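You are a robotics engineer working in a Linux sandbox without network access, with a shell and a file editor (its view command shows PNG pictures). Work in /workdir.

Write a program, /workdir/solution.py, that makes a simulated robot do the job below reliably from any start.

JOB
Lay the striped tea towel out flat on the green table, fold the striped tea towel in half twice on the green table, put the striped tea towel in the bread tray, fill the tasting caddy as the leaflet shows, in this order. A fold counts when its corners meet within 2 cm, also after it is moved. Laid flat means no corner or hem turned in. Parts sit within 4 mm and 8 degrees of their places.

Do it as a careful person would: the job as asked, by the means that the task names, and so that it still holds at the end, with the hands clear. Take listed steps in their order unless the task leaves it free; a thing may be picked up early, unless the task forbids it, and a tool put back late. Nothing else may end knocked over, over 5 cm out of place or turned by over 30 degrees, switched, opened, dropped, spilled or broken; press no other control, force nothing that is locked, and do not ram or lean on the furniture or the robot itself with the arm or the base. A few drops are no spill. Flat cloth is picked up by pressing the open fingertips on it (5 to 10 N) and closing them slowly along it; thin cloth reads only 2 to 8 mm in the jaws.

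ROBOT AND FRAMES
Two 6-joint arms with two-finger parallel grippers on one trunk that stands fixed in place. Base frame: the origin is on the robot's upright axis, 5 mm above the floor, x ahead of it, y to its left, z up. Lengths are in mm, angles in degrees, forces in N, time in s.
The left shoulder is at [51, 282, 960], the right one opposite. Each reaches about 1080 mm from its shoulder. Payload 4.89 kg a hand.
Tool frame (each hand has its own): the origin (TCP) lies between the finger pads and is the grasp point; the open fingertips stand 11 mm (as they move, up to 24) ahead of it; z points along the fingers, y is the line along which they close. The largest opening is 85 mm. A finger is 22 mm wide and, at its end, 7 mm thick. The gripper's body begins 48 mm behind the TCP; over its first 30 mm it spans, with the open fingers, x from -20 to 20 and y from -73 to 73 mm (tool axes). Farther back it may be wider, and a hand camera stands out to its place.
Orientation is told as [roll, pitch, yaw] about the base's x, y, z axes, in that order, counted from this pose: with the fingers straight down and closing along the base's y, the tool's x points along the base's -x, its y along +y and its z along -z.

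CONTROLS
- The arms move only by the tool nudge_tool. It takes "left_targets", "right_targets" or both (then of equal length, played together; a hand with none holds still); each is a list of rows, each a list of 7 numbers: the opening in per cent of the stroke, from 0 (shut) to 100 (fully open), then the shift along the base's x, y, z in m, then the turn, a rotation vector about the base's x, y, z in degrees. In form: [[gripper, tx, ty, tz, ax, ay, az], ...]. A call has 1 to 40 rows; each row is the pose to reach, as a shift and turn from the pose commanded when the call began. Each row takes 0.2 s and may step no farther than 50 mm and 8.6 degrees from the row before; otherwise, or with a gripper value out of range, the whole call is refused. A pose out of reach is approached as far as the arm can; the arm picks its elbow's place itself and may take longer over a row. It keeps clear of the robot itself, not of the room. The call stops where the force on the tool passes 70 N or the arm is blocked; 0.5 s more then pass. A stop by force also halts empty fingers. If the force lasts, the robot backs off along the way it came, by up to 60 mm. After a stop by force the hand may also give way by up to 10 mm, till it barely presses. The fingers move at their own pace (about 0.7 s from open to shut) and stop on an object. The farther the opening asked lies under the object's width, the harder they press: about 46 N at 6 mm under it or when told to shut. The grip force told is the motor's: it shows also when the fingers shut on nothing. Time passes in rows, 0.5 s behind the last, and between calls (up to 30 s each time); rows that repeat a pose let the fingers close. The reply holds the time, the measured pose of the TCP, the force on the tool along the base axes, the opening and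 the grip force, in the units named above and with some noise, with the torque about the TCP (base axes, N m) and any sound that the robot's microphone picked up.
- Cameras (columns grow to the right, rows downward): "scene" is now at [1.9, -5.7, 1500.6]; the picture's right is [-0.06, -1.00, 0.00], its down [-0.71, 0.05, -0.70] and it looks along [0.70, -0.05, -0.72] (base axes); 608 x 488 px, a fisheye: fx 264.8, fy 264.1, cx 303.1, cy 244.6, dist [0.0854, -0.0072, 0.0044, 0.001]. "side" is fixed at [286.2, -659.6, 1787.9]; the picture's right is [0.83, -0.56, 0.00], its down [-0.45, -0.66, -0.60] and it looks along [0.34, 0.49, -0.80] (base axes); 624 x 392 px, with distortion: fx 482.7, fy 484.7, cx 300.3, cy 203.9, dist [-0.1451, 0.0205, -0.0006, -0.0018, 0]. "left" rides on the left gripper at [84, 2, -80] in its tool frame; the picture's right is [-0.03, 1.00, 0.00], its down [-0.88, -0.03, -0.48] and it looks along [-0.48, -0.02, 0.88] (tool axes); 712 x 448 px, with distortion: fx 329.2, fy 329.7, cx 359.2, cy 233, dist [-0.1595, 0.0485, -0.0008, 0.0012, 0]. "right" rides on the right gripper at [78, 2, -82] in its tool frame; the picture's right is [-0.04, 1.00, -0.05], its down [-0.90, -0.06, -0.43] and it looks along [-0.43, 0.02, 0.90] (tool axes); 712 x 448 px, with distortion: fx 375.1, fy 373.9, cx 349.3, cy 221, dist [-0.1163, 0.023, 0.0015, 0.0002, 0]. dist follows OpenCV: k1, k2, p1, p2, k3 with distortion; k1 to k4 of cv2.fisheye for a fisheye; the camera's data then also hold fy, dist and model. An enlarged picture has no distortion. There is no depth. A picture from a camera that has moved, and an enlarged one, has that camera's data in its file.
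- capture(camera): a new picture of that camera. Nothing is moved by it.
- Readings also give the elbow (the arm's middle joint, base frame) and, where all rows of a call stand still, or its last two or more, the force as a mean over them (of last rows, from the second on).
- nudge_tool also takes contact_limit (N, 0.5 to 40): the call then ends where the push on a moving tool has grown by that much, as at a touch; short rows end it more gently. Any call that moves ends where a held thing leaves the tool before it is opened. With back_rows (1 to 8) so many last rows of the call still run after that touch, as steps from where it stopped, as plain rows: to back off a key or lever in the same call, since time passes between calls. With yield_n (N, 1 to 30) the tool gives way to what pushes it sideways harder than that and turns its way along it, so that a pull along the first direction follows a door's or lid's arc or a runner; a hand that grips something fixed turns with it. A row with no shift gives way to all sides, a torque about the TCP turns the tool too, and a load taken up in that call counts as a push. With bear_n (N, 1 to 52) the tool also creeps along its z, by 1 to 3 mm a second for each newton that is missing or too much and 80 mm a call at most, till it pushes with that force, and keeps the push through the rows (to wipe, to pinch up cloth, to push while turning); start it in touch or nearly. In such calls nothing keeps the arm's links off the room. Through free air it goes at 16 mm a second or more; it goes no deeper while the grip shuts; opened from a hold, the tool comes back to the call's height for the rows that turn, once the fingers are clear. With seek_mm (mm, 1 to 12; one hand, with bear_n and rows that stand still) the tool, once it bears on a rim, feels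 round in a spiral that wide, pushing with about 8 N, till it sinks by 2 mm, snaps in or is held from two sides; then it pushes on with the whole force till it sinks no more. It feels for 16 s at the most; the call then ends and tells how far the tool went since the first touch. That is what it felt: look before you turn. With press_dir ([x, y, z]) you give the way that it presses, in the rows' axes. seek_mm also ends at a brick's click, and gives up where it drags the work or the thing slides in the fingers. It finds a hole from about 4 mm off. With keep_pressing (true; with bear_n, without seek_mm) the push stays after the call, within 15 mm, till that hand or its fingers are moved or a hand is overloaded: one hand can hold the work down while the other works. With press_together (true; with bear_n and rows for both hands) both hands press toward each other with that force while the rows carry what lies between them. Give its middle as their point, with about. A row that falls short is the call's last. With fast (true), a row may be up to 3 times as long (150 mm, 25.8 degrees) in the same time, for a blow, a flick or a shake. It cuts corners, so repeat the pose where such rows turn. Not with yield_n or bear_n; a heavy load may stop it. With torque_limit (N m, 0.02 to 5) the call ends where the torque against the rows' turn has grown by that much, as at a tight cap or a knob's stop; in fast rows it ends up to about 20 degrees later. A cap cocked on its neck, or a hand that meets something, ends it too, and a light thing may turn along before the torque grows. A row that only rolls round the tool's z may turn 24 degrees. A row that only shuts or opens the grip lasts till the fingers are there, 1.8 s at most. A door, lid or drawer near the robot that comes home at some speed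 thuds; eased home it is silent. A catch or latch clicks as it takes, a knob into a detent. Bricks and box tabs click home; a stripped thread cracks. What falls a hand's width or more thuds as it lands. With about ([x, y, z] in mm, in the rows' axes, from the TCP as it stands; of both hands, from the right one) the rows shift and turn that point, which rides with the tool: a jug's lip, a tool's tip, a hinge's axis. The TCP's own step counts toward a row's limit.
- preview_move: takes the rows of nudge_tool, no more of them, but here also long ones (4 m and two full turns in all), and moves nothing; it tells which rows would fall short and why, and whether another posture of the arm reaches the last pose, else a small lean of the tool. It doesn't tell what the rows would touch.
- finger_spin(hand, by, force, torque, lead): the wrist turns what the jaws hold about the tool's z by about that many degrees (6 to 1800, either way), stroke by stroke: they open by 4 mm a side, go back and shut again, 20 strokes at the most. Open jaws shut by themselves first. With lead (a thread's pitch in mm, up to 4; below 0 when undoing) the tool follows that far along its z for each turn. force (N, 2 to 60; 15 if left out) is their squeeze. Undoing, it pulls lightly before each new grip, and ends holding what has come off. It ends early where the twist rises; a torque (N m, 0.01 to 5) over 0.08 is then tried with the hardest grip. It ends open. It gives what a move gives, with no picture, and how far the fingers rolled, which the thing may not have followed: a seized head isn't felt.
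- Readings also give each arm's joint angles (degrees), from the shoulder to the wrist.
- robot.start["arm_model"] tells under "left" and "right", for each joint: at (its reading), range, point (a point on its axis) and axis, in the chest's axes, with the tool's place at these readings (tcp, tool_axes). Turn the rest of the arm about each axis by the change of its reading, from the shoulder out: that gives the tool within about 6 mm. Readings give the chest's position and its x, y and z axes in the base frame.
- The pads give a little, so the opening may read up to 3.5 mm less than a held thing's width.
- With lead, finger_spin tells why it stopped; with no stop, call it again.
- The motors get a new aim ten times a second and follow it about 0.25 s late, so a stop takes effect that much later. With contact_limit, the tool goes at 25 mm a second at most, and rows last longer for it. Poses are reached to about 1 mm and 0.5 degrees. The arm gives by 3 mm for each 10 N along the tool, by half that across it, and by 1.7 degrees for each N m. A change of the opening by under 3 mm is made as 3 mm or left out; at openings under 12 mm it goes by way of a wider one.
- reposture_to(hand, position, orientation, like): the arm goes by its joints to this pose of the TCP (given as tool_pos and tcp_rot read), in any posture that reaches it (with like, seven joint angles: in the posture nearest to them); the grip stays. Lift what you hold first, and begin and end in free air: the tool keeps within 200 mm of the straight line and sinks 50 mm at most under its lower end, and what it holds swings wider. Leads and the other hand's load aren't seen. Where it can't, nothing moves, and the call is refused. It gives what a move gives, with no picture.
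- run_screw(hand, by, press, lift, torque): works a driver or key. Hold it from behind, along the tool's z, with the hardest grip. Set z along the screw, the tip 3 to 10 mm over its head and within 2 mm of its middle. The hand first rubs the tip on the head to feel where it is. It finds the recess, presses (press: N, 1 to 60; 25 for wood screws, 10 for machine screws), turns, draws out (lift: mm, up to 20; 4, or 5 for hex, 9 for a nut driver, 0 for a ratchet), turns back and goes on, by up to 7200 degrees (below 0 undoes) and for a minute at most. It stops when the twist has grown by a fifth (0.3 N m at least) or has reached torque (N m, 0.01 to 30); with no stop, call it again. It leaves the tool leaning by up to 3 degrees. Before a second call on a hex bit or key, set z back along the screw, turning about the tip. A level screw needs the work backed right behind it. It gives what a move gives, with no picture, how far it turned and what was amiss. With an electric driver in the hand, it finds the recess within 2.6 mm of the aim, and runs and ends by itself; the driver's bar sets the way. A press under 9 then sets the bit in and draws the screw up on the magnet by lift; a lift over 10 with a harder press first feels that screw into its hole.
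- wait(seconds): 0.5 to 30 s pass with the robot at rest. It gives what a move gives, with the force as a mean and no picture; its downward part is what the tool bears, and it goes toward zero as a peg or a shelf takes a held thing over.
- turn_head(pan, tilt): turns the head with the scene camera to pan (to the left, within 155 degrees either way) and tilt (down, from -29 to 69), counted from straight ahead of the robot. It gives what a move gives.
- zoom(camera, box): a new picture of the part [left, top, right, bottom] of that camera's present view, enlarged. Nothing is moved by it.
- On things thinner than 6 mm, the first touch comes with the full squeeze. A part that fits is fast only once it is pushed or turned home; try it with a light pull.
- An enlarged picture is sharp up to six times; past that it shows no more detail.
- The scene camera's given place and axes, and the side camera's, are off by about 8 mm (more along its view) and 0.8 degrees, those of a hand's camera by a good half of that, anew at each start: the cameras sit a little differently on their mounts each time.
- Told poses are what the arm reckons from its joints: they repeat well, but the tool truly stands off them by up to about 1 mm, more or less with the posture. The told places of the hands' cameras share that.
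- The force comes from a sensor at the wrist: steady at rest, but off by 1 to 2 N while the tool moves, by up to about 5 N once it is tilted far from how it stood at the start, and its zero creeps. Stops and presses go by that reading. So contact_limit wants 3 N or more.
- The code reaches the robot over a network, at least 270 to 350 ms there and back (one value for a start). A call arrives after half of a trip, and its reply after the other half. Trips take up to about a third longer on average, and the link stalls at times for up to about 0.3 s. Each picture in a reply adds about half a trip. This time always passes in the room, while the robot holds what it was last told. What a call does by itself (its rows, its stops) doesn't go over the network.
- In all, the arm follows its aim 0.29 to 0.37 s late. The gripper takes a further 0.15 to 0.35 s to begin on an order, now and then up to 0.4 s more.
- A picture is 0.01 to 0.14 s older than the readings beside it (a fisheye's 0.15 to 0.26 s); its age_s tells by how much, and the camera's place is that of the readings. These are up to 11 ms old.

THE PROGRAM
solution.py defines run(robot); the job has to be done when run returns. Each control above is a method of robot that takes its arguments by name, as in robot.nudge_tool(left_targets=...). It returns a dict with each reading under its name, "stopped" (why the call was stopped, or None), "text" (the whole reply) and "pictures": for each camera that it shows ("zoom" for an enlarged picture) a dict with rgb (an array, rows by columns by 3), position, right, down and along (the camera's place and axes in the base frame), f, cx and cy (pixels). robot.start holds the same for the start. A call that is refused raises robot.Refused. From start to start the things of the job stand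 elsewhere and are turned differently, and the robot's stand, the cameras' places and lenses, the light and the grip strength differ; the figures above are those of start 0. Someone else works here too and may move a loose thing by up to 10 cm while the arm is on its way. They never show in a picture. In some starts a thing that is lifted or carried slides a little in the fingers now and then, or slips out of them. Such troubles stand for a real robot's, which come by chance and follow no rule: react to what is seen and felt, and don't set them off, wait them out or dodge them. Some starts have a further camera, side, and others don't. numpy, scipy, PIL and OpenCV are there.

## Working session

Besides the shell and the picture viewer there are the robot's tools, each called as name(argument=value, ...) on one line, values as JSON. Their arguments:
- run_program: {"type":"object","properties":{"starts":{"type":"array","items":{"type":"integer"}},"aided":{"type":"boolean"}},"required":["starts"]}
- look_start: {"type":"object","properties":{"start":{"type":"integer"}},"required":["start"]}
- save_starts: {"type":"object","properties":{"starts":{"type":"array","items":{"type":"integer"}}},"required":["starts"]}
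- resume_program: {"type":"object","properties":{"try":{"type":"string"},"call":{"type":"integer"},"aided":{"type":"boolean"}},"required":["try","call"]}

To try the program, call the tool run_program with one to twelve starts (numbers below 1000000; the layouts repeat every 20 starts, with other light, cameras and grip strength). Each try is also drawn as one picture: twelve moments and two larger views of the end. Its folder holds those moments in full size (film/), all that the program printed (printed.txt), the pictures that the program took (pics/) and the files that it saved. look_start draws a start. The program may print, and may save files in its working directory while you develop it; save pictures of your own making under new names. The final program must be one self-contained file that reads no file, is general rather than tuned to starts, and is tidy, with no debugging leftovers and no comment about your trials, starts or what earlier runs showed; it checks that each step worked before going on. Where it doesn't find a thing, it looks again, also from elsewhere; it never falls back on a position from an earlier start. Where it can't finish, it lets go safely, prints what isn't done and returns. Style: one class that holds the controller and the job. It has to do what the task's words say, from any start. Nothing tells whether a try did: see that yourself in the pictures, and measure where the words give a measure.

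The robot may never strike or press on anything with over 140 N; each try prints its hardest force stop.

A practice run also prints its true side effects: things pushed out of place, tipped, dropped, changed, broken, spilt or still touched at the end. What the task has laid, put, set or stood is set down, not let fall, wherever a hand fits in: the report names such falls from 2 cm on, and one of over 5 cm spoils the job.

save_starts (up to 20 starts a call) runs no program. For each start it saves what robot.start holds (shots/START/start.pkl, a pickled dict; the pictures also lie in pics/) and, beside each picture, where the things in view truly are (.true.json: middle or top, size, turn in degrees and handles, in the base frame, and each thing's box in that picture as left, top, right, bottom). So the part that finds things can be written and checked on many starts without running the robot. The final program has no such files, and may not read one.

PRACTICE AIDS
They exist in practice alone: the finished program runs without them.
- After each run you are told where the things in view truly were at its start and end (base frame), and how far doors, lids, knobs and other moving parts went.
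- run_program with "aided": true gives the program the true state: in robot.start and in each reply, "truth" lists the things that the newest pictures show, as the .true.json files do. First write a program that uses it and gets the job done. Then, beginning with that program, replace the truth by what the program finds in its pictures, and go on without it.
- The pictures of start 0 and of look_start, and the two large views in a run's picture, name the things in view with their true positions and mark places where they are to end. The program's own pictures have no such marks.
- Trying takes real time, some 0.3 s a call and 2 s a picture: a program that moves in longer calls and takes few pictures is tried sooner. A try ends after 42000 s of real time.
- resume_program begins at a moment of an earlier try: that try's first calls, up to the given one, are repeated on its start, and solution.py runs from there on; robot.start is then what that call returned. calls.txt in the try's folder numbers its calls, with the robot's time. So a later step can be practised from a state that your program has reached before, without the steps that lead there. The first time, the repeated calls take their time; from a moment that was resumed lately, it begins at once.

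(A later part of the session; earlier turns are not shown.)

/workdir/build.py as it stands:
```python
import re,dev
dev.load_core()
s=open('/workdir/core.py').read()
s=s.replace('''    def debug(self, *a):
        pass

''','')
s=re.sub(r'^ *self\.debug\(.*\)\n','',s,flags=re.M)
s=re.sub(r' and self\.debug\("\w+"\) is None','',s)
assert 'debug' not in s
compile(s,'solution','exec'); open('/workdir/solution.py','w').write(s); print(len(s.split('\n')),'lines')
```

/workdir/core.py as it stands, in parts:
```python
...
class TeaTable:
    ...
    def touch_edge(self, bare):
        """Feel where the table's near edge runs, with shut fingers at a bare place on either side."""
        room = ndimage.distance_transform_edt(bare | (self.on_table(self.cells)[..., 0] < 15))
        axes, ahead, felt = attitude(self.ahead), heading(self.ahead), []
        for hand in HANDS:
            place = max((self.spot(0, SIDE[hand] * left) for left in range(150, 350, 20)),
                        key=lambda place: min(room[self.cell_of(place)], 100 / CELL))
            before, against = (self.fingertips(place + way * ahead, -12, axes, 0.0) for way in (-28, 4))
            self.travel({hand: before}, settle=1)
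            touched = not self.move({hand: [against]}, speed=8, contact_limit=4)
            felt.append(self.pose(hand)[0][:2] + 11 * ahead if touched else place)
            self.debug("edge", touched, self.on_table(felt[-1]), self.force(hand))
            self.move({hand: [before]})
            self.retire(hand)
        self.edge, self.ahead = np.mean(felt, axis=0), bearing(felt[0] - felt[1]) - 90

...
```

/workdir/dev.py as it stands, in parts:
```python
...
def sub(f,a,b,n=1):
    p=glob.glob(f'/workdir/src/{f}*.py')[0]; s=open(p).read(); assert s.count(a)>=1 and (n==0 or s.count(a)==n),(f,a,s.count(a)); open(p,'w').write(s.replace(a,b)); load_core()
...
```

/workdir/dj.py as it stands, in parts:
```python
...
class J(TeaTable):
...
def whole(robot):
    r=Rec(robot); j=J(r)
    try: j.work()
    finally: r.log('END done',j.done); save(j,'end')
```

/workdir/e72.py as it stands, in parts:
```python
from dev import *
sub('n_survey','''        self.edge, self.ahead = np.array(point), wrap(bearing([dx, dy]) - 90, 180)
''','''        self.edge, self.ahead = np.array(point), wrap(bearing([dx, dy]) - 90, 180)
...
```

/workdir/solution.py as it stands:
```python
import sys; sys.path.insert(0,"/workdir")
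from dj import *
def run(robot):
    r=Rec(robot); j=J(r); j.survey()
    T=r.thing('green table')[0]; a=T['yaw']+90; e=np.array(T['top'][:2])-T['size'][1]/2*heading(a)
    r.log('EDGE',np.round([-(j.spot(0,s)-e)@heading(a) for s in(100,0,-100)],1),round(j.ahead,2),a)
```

run_program(starts=[99,58,67,87,72,45], aided=true)

```text
start 99: the program ran to its end; ended at 89 s after 33 calls; force stops 0; side effects: none; picture: runs/072_start99/film.png
truly, at the start (base frame, mm): striped tea towel middle [780.0, 21.0, 757.0], its own corners [[863.0, 33.0, 755.0], [838.0, 64.0, 759.0], [640.0, -31.0, 735.0], [763.0, 54.0, 753.0]], 18% lying open; green table top [881.0, 33.0, 734.0], turned -90.0 degrees; bread tray top [883.0, 256.0, 740.0], turned -110.0 degrees; strawberry jam jar middle [925.0, -302.0, 755.0], turned 150.0 degrees; spoon pot middle [652.0, -252.0, 757.0], turned -173.0 degrees; marmalade jar middle [918.0, -116.0, 755.0], turned -145.0 degrees; spoon pot middle [677.0, -339.0, 757.0], turned -153.0 degrees; blueberry jam jar middle [960.0, -225.0, 755.0], turned 166.0 degrees; spoon pot middle [769.0, -141.0, 757.0], turned 175.0 degrees; bread tray middle [883.0, 256.0, 750.0], turned -110.0 degrees; plain mini bagel middle [693.0, -472.0, 746.0], turned -113.0 degrees; tasting caddy middle [823.0, -301.0, 745.0], turned -108.0 degrees
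truly, at the end (base frame, mm): striped tea towel middle [780.0, 21.0, 757.0], its own corners [[863.0, 33.0, 755.0], [838.0, 64.0, 759.0], [640.0, -31.0, 735.0], [763.0, 54.0, 753.0]], 18% lying open; green table top [881.0, 33.0, 734.0], turned -90.0 degrees; bread tray top [883.0, 256.0, 740.0], turned -110.0 degrees; strawberry jam jar middle [925.0, -302.0, 755.0], turned 150.0 degrees; spoon pot middle [652.0, -252.0, 757.0], turned -173.0 degrees; marmalade jar middle [918.0, -116.0, 755.0], turned -145.0 degrees; spoon pot middle [677.0, -339.0, 757.0], turned -153.0 degrees; blueberry jam jar middle [960.0, -225.0, 755.0], turned 166.0 degrees; spoon pot middle [769.0, -141.0, 757.0], turned 175.0 degrees; green tea mini bagel middle [648.0, -575.0, 746.0], turned 54.0 degrees; plain mini bagel middle [693.0, -472.0, 746.0], turned -113.0 degrees; collar middle [677.0, -692.0, 742.0], turned 156.0 degrees; cocoa mini bagel middle [772.0, -503.0, 746.0], turned -28.0 degrees; collar middle [639.0, -791.0, 742.0], turned 158.0 degrees

start 58: the program ran to its end; ended at 84 s after 33 calls; force stops 0; side effects: none; picture: runs/072_start58/film.png
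truly, at the start (base frame, mm): striped tea towel middle [777.0, 68.0, 767.0], its own corners [[897.0, 78.0, 748.0], [808.0, 113.0, 748.0], [634.0, 13.0, 748.0], [756.0, 102.0, 796.0]], 20% lying open; green table top [875.0, 84.0, 747.0], turned -89.0 degrees; bread tray top [832.0, 305.0, 752.0], turned -40.0 degrees; strawberry jam jar middle [769.0, -78.0, 770.0], turned -179.0 degrees; spoon pot middle [978.0, -132.0, 773.0], turned -140.0 degrees; marmalade jar middle [649.0, -251.0, 770.0], turned 150.0 degrees; spoon pot middle [934.0, -218.0, 773.0], turned -142.0 degrees; blueberry jam jar middle [634.0, -329.0, 770.0], turned -149.0 degrees; spoon pot middle [1053.0, -334.0, 773.0], turned -164.0 degrees; plain mini bagel middle [635.0, -407.0, 758.0], turned -106.0 degrees; cocoa mini bagel middle [745.0, -471.0, 758.0], turned -27.0 degrees; green tea mini bagel middle [656.0, -543.0, 758.0], turned 2.0 degrees; tasting caddy middle [829.0, -254.0, 759.0], turned -59.0 degrees; dowel middle [923.0, -453.0, 822.0], turned 174.0 degrees; dowel middle [915.0, -498.0, 822.0], turned 174.0 degrees; plain mini bagel middle [810.0, -547.0, 758.0], turned -126.0 degrees
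truly, at the end (base frame, mm): striped tea towel middle [777.0, 68.0, 767.0], its own corners [[897.0, 78.0, 748.0], [808.0, 113.0, 748.0], [634.0, 13.0, 748.0], [756.0, 102.0, 796.0]], 20% lying open; green table top [875.0, 84.0, 747.0], turned -89.0 degrees; bread tray top [832.0, 305.0, 752.0], turned -40.0 degrees; strawberry jam jar middle [769.0, -78.0, 770.0], turned -179.0 degrees; spoon pot middle [978.0, -132.0, 773.0], turned -140.0 degrees; marmalade jar middle [649.0, -251.0, 770.0], turned 150.0 degrees; spoon pot middle [934.0, -218.0, 773.0], turned -142.0 degrees; blueberry jam jar middle [634.0, -329.0, 770.0], turned -149.0 degrees; spoon pot middle [1053.0, -334.0, 773.0], turned -164.0 degrees; green tea mini bagel middle [656.0, -543.0, 758.0], turned 2.0 degrees; plain mini bagel middle [635.0, -407.0, 758.0], turned -106.0 degrees; collar middle [689.0, -616.0, 755.0], turned 142.0 degrees; cocoa mini bagel middle [745.0, -471.0, 758.0], turned -27.0 degrees; folded yellow t-shirt middle [800.0, 659.0, 796.0]; collar middle [668.0, -776.0, 755.0], turned -119.0 degrees

start 67: the program ran to its end; ended at 92 s after 33 calls; force stops 0; side effects: none; picture: runs/072_start67/film.png
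truly, at the start (base frame, mm): striped tea towel middle [770.0, -120.0, 747.0], its own corners [[891.0, -66.0, 741.0], [789.0, -95.0, 732.0], [660.0, -137.0, 732.0], [789.0, -89.0, 774.0]], 19% lying open; green table top [901.0, -70.0, 731.0], turned -95.0 degrees; bread tray top [857.0, 142.0, 736.0], turned -86.0 degrees; strawberry jam jar middle [618.0, -327.0, 751.0], turned 173.0 degrees; spoon pot middle [921.0, -249.0, 754.0], turned 158.0 degrees; marmalade jar middle [986.0, -453.0, 751.0], turned 148.0 degrees; spoon pot middle [923.0, -354.0, 754.0], turned 163.0 degrees; blueberry jam jar middle [668.0, -420.0, 751.0], turned 176.0 degrees; spoon pot middle [690.0, -204.0, 754.0], turned 173.0 degrees; plain mini bagel middle [621.0, -528.0, 742.0], turned -133.0 degrees; bread tray middle [857.0, 142.0, 747.0], turned -86.0 degrees; green tea mini bagel middle [628.0, -678.0, 742.0], turned 71.0 degrees; cocoa mini bagel middle [758.0, -581.0, 742.0], turned -60.0 degrees; plain mini bagel middle [744.0, -670.0, 742.0], turned -173.0 degrees; tasting caddy middle [821.0, -390.0, 741.0], turned -66.0 degrees; dowel middle [889.0, -599.0, 808.0], turned -172.0 degrees
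truly, at the end (base frame, mm): striped tea towel middle [770.0, -120.0, 747.0], its own corners [[891.0, -66.0, 741.0], [789.0, -95.0, 732.0], [660.0, -137.0, 732.0], [789.0, -89.0, 774.0]], 19% lying open; green table top [901.0, -70.0, 731.0], turned -95.0 degrees; bread tray top [857.0, 142.0, 736.0], turned -86.0 degrees; strawberry jam jar middle [618.0, -327.0, 751.0], turned 173.0 degrees; spoon pot middle [921.0, -249.0, 754.0], turned 158.0 degrees; marmalade jar middle [986.0, -453.0, 751.0], turned 148.0 degrees; spoon pot middle [923.0, -354.0, 754.0], turned 163.0 degrees; blueberry jam jar middle [668.0, -420.0, 751.0], turned 176.0 degrees; spoon pot middle [690.0, -204.0, 754.0], turned 173.0 degrees; plain mini bagel middle [621.0, -528.0, 742.0], turned -133.0 degrees; green tea mini bagel middle [628.0, -678.0, 742.0], turned 71.0 degrees; cocoa mini bagel middle [758.0, -581.0, 742.0], turned -60.0 degrees; plain mini bagel middle [744.0, -670.0, 742.0], turned -173.0 degrees

start 87: the program ran to its end; ended at 88 s after 33 calls; force stops 0; side effects: none; picture: runs/072_start87/film.png
truly, at the start (base frame, mm): striped tea towel middle [770.0, -120.0, 747.0], its own corners [[891.0, -66.0, 741.0], [789.0, -95.0, 732.0], [660.0, -137.0, 732.0], [789.0, -89.0, 774.0]], 19% lying open; green table top [901.0, -70.0, 731.0], turned -95.0 degrees; bread tray top [857.0, 142.0, 736.0], turned -86.0 degrees; strawberry jam jar middle [618.0, -327.0, 751.0], turned 173.0 degrees; spoon pot middle [921.0, -249.0, 754.0], turned 158.0 degrees; marmalade jar middle [986.0, -453.0, 751.0], turned 148.0 degrees; spoon pot middle [923.0, -354.0, 754.0], turned 163.0 degrees; blueberry jam jar middle [668.0, -420.0, 751.0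], turned 176.0 degrees; spoon pot middle [690.0, -204.0, 754.0], turned 173.0 degrees; plain mini bagel middle [621.0, -528.0, 742.0], turned -133.0 degrees; green tea mini bagel middle [628.0, -678.0, 742.0], turned 71.0 degrees; cocoa mini bagel middle [758.0, -581.0, 742.0], turned -60.0 degrees; tasting caddy middle [821.0, -390.0, 741.0], turned -66.0 degrees; bread tray middle [857.0, 142.0, 747.0], turned -86.0 degrees; plain mini bagel middle [744.0, -670.0, 742.0], turned -173.0 degrees
truly, at the end (base frame, mm): striped tea towel middle [770.0, -120.0, 747.0], its own corners [[891.0, -66.0, 741.0], [789.0, -95.0, 732.0], [660.0, -137.0, 732.0], [789.0, -89.0, 774.0]], 19% lying open; green table top [901.0, -70.0, 731.0], turned -95.0 degrees; bread tray top [857.0, 142.0, 736.0], turned -86.0 degrees; strawberry jam jar middle [618.0, -327.0, 751.0], turned 173.0 degrees; spoon pot middle [921.0, -249.0, 754.0], turned 158.0 degrees; marmalade jar middle [986.0, -453.0, 751.0], turned 148.0 degrees; spoon pot middle [923.0, -354.0, 754.0], turned 163.0 degrees; blueberry jam jar middle [668.0, -420.0, 751.0], turned 176.0 degrees; spoon pot middle [690.0, -204.0, 754.0], turned 173.0 degrees; plain mini bagel middle [621.0, -528.0, 742.0], turned -133.0 degrees; green tea mini bagel middle [628.0, -678.0, 742.0], turned 71.0 degrees; cocoa mini bagel middle [758.0, -581.0, 742.0], turned -60.0 degrees; plain mini bagel middle [744.0, -670.0, 742.0], turned -173.0 degrees

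start 72: the program ran to its end; ended at 87 s after 33 calls; force stops 0; side effects: none; picture: runs/072_start72/film.png
truly, at the start (base frame, mm): striped tea towel middle [774.0, 44.0, 761.0], its own corners [[884.0, 17.0, 740.0], [787.0, 8.0, 740.0], [627.0, 6.0, 740.0], [735.0, 89.0, 767.0]], 21% lying open; green table top [867.0, 81.0, 739.0], turned -88.0 degrees; bread tray top [785.0, 396.0, 745.0], turned -97.0 degrees; strawberry jam jar middle [948.0, -168.0, 762.0], turned 168.0 degrees; spoon pot middle [805.0, -65.0, 765.0], turned 164.0 degrees; marmalade jar middle [682.0, -178.0, 762.0], turned 175.0 degrees; spoon pot middle [657.0, -316.0, 765.0], turned -175.0 degrees; blueberry jam jar middle [720.0, -94.0, 762.0], turned -162.0 degrees; spoon pot middle [952.0, -334.0, 765.0], turned 161.0 degrees; plain mini bagel middle [675.0, -408.0, 751.0], turned -89.0 degrees; cocoa mini bagel middle [765.0, -437.0, 751.0], turned -75.0 degrees; tasting caddy middle [813.0, -253.0, 751.0], turned -92.0 degrees; bread tray middle [785.0, 396.0, 755.0], turned -97.0 degrees; dowel middle [912.0, -411.0, 821.0], turned -151.0 degrees; green tea mini bagel middle [666.0, -534.0, 751.0], turned 48.0 degrees; plain mini bagel middle [789.0, -538.0, 751.0], turned -171.0 degrees
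truly, at the end (base frame, mm): striped tea towel middle [774.0, 44.0, 761.0], its own corners [[884.0, 17.0, 740.0], [787.0, 8.0, 740.0], [627.0, 6.0, 740.0], [735.0, 89.0, 767.0]], 21% lying open; green table top [867.0, 81.0, 739.0], turned -88.0 degrees; bread tray top [785.0, 396.0, 745.0], turned -97.0 degrees; strawberry jam jar middle [948.0, -168.0, 762.0], turned 168.0 degrees; spoon pot middle [805.0, -65.0, 765.0], turned 164.0 degrees; marmalade jar middle [682.0, -178.0, 762.0], turned 175.0 degrees; spoon pot middle [657.0, -316.0, 765.0], turned -175.0 degrees; blueberry jam jar middle [720.0, -94.0, 762.0], turned -162.0 degrees; spoon pot middle [952.0, -334.0, 765.0], turned 161.0 degrees; green tea mini bagel middle [666.0, -534.0, 751.0], turned 48.0 degrees; plain mini bagel middle [675.0, -408.0, 751.0], turned -89.0 degrees; collar middle [649.0, -728.0, 747.0], turned -138.0 degrees; collar middle [716.0, -648.0, 747.0], turned 165.0 degrees; folded yellow t-shirt middle [784.0, 655.0, 788.0]; cocoa mini bagel middle [765.0, -437.0, 751.0], turned -75.0 degrees; plain mini bagel middle [789.0, -538.0, 751.0], turned -171.0 degrees

start 45: the program ran to its end; ended at 88 s after 33 calls; force stops 0; side effects: none; picture: runs/072_start45/film.png
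truly, at the start (base frame, mm): striped tea towel middle [730.0, -36.0, 765.0], its own corners [[772.0, -72.0, 808.0], [836.0, -70.0, 744.0], [629.0, -57.0, 744.0], [678.0, -13.0, 765.0]], 19% lying open; green table top [875.0, -6.0, 743.0], turned -94.0 degrees; bread tray top [828.0, 199.0, 748.0], turned -120.0 degrees; strawberry jam jar middle [933.0, -146.0, 763.0], turned -164.0 degrees; spoon pot middle [625.0, -157.0, 765.0], turned 139.0 degrees; marmalade jar middle [657.0, -365.0, 763.0], turned 164.0 degrees; spoon pot middle [907.0, -307.0, 765.0], turned 138.0 degrees; blueberry jam jar middle [680.0, -272.0, 763.0], turned -160.0 degrees; spoon pot middle [917.0, -388.0, 765.0], turned 153.0 degrees; tasting caddy middle [799.0, -334.0, 753.0], turned -77.0 degrees; plain mini bagel middle [625.0, -481.0, 755.0], turned -144.0 degrees; cocoa mini bagel middle [704.0, -509.0, 755.0], turned -69.0 degrees; dowel middle [798.0, -560.0, 818.0], turned -140.0 degrees; dowel middle [828.0, -596.0, 818.0], turned -140.0 degrees; green tea mini bagel middle [616.0, -599.0, 755.0], turned 86.0 degrees; plain mini bagel middle [698.0, -607.0, 755.0], turned 162.0 degrees
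truly, at the end (base frame, mm): striped tea towel middle [730.0, -36.0, 765.0], its own corners [[772.0, -72.0, 808.0], [836.0, -70.0, 744.0], [629.0, -57.0, 744.0], [678.0, -13.0, 765.0]], 19% lying open; green table top [875.0, -6.0, 743.0], turned -94.0 degrees; bread tray top [828.0, 199.0, 748.0], turned -120.0 degrees; strawberry jam jar middle [933.0, -146.0, 763.0], turned -164.0 degrees; spoon pot middle [625.0, -157.0, 765.0], turned 139.0 degrees; marmalade jar middle [657.0, -365.0, 763.0], turned 164.0 degrees; spoon pot middle [907.0, -307.0, 765.0], turned 138.0 degrees; blueberry jam jar middle [680.0, -272.0, 763.0], turned -160.0 degrees; spoon pot middle [917.0, -388.0, 765.0], turned 153.0 degrees; green tea mini bagel middle [616.0, -599.0, 755.0], turned 86.0 degrees; plain mini bagel middle [625.0, -481.0, 755.0], turned -144.0 degrees; collar middle [605.0, -696.0, 751.0], turned 125.0 degrees; cocoa mini bagel middle [704.0, -509.0, 755.0], turned -69.0 degrees; plain mini bagel middle [698.0, -607.0, 755.0], turned 162.0 degrees; dowel middle [798.0, -560.0, 818.0], turned -140.0 degrees; dowel middle [828.0, -596.0, 818.0], turned -140.0 degrees
```

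```bash
cd /workdir && cp final_066.py solution.py; grep "EDGE\|DBG edge" runs/072*/log.txt; tail -22 runs/072_start99/log.txt | cut -c1-220
```

```text
runs/072_start45/log.txt:DBG edge [True, [-0.3, 149.9], [-0.7, -0.1, 0.0]]
runs/072_start45/log.txt:DBG edge [True, [-0.3, -149.6], [0.4, -0.4, 0.1]]
runs/072_start45/log.txt:EDGE [5.4 4.5 3.6] -3.46 -4.0
runs/072_start58/log.txt:DBG edge [True, [2.6, 149.9], [-0.8, 0.3, -0.2]]
runs/072_start58/log.txt:DBG edge [True, [3.4, -170.0], [-1.2, 0.5, 0.3]]
runs/072_start58/log.txt:EDGE [5.3 4.7 4.1] 1.34 1.0
runs/072_start67/log.txt:DBG edge [True, [1.8, 170.1], [-0.4, 0.3, -0.4]]
runs/072_start67/log.txt:DBG edge [True, [2.6, -150.2], [-1.1, -0.5, 0.1]]
runs/072_start67/log.txt:EDGE [5.  5.4 5.7] -5.2 -5.0
runs/072_start72/log.txt:DBG edge [True, [-0.5, 190.0], [-1.4, 0.1, 0.4]]
runs/072_start72/log.txt:DBG edge [True, [-1.0, -230.4], [-1.2, 0.2, -0.7]]
runs/072_start72/log.txt:EDGE [5.1 5.3 5.5] 1.9 2.0
runs/072_start87/log.txt:DBG edge [True, [2.5, 149.9], [-1.6, -0.1, 0.1]]
runs/072_start87/log.txt:DBG edge [True, [2.8, -290.5], [-1.1, 0.0, -0.8]]
runs/072_start87/log.txt:EDGE [4.8 5.1 5.4] -5.19 -5.0
runs/072_start99/log.txt:DBG edge [True, [4.6, 150.1], [-1.0, 0.2, -1.0]]
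runs/072_start99/log.txt:DBG edge [True, [6.3, -289.8], [-0.4, 0.1, 0.8]]
runs/072_start99/log.txt:EDGE [4.  4.8 5.7] -0.5 0.0
#16 capture t=None real=31 right pic9 TRUE [[863, 33, 755], [838, 64, 759], [640, -31, 735], [763, 54, 753]] open 0.18 top 823.0
#17 nudge_tool t=33.4 real=36 L[19] [893.7, 183.9, 1012.6] [0, -1, 0] F[-0.6, -0.5, -0.1] g85.1 R[19] [914.6, -255.1, 991.6] [0, -1, -1] F[0.3, 0.6, 0.2] g85.1 
#18 capture t=None real=37 left pic10 TRUE [[863, 33, 755], [838, 64, 759], [640, -31, 735], [763, 54, 753]] open 0.18 top 823.0
#19 capture t=None real=38 right pic11 TRUE [[863, 33, 755], [838, 64, 759], [640, -31, 735], [763, 54, 753]] open 0.18 top 823.0
#20 nudge_tool t=39.2 real=43 L[19] [818.6, 268.3, 1059.6] [0, 8, -90] F[-0.4, -0.9, -0.7] g85.1 R[19] [807.3, -155.9, 1022.6] [0, 5, 80] F[-0.4, 0.1, 0.3] g85.1 
#21 capture t=None real=44 left pic12 TRUE [[863, 33, 755], [838, 64, 759], [640, -31, 735], [763, 54, 753]] open 0.18 top 823.0
#22 capture t=None real=44 right pic13 TRUE [[863, 33, 755], [838, 64, 759], [640, -31, 735], [763, 54, 753]] open 0.18 top 823.0
#23 nudge_tool t=55.0 real=79 L[20] [551.6, 327.7, 746.7] [0, 0, -1] F[-0.5, -1.3, -1.5] g0.0 
#24 nudge_tool t=59.1 real=84 L[20] [572.7, 327.8, 746.7] [0, 0, -1] F[-1.0, 0.2, -1.0] g0.0 {'contact_limit': 4} STOP stopped in row 16 (left hand): the force on the tool changed by as much as was asked; the 
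DBG edge [True, [4.6, 150.1], [-1.0, 0.2, -1.0]]
#25 nudge_tool t=60.3 real=85 L[1] [551.3, 328.0, 747.0] [0, 0, -1] F[-0.7, -0.5, -1.3] g0.0 
#26 nudge_tool t=63.6 real=88 L[12] [479.8, 530.0, 1069.8] [0, 0, 0] F[-0.6, -0.2, 0.3] g85.1 
#27 nudge_tool t=68.5 real=94 R[20] [545.2, -112.3, 746.1] [0, 0, -1] F[-0.1, 0.0, 0.5] g0.0 
#28 nudge_tool t=73.0 real=99 R[21] [568.9, -112.0, 746.3] [0, 0, -1] F[-0.4, 0.1, 0.8] g0.0 {'contact_limit': 4} STOP stopped in row 18 (right hand): the force on the tool changed by as much as was asked; the
DBG edge [True, [6.3, -289.8], [-0.4, 0.1, 0.8]]
#29 nudge_tool t=74.3 real=100 R[1] [545.3, -112.0, 746.2] [0, 0, -1] F[0.8, 0.2, 0.1] g0.0 
#30 nudge_tool t=78.4 real=104 R[16] [480.1, -529.9, 1070.5] [0, 0, 0] F[0.1, 0.1, 0.1] g85.1 
#31 nudge_tool t=82.6 real=108 L[14] [680.0, 384.9, 770.1] [0, 0, 0] F[-1.4, 0.0, -0.5] g0.0 R[14] [480.6, -529.9, 1070.2] [0, 0, 0] F[0.0, 0.7, -0.3] g85.1 
#32 nudge_tool t=85.6 real=111 L[14] [680.3, 385.0, 758.2] [0, 0, 0] F[0.0, -0.5, -0.2] g0.0 {'contact_limit': 4} STOP stopped in row 11 (left hand): the force on the tool changed by as much as was asked; the 
#33 nudge_tool t=88.9 real=114 L[12] [479.7, 529.4, 1070.0] [0, 0, 0] F[-0.3, -0.3, -1.4] g85.1 
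>> survey [] = None cpu 24.9
EDGE [4.  4.8 5.7] -0.5 0.0
```

```bash
cd /workdir && python3 - <<'EOF'
from dev import *
sub('n_survey','for way in (-28, 4))','for way in (-34, 8))')
EOF
python3 build.py && python3 lint.py solution.py | grep -v "unused local"; cp solution.py cand_073.py; rm -rf src_073; cp -r src src_073
cat > solution.py <<'EOF'
import sys; sys.path.insert(0,"/workdir")
from dj import *
J.limit=9000
def run(robot): whole(robot)
EOF
df -h /workdir | tail -1
```

```text
2210 lines
unused globals {'run'}
missing set() unused {'__init__', 'work'}
long []
/dev/vda        252G   22G   60G  27% /
```

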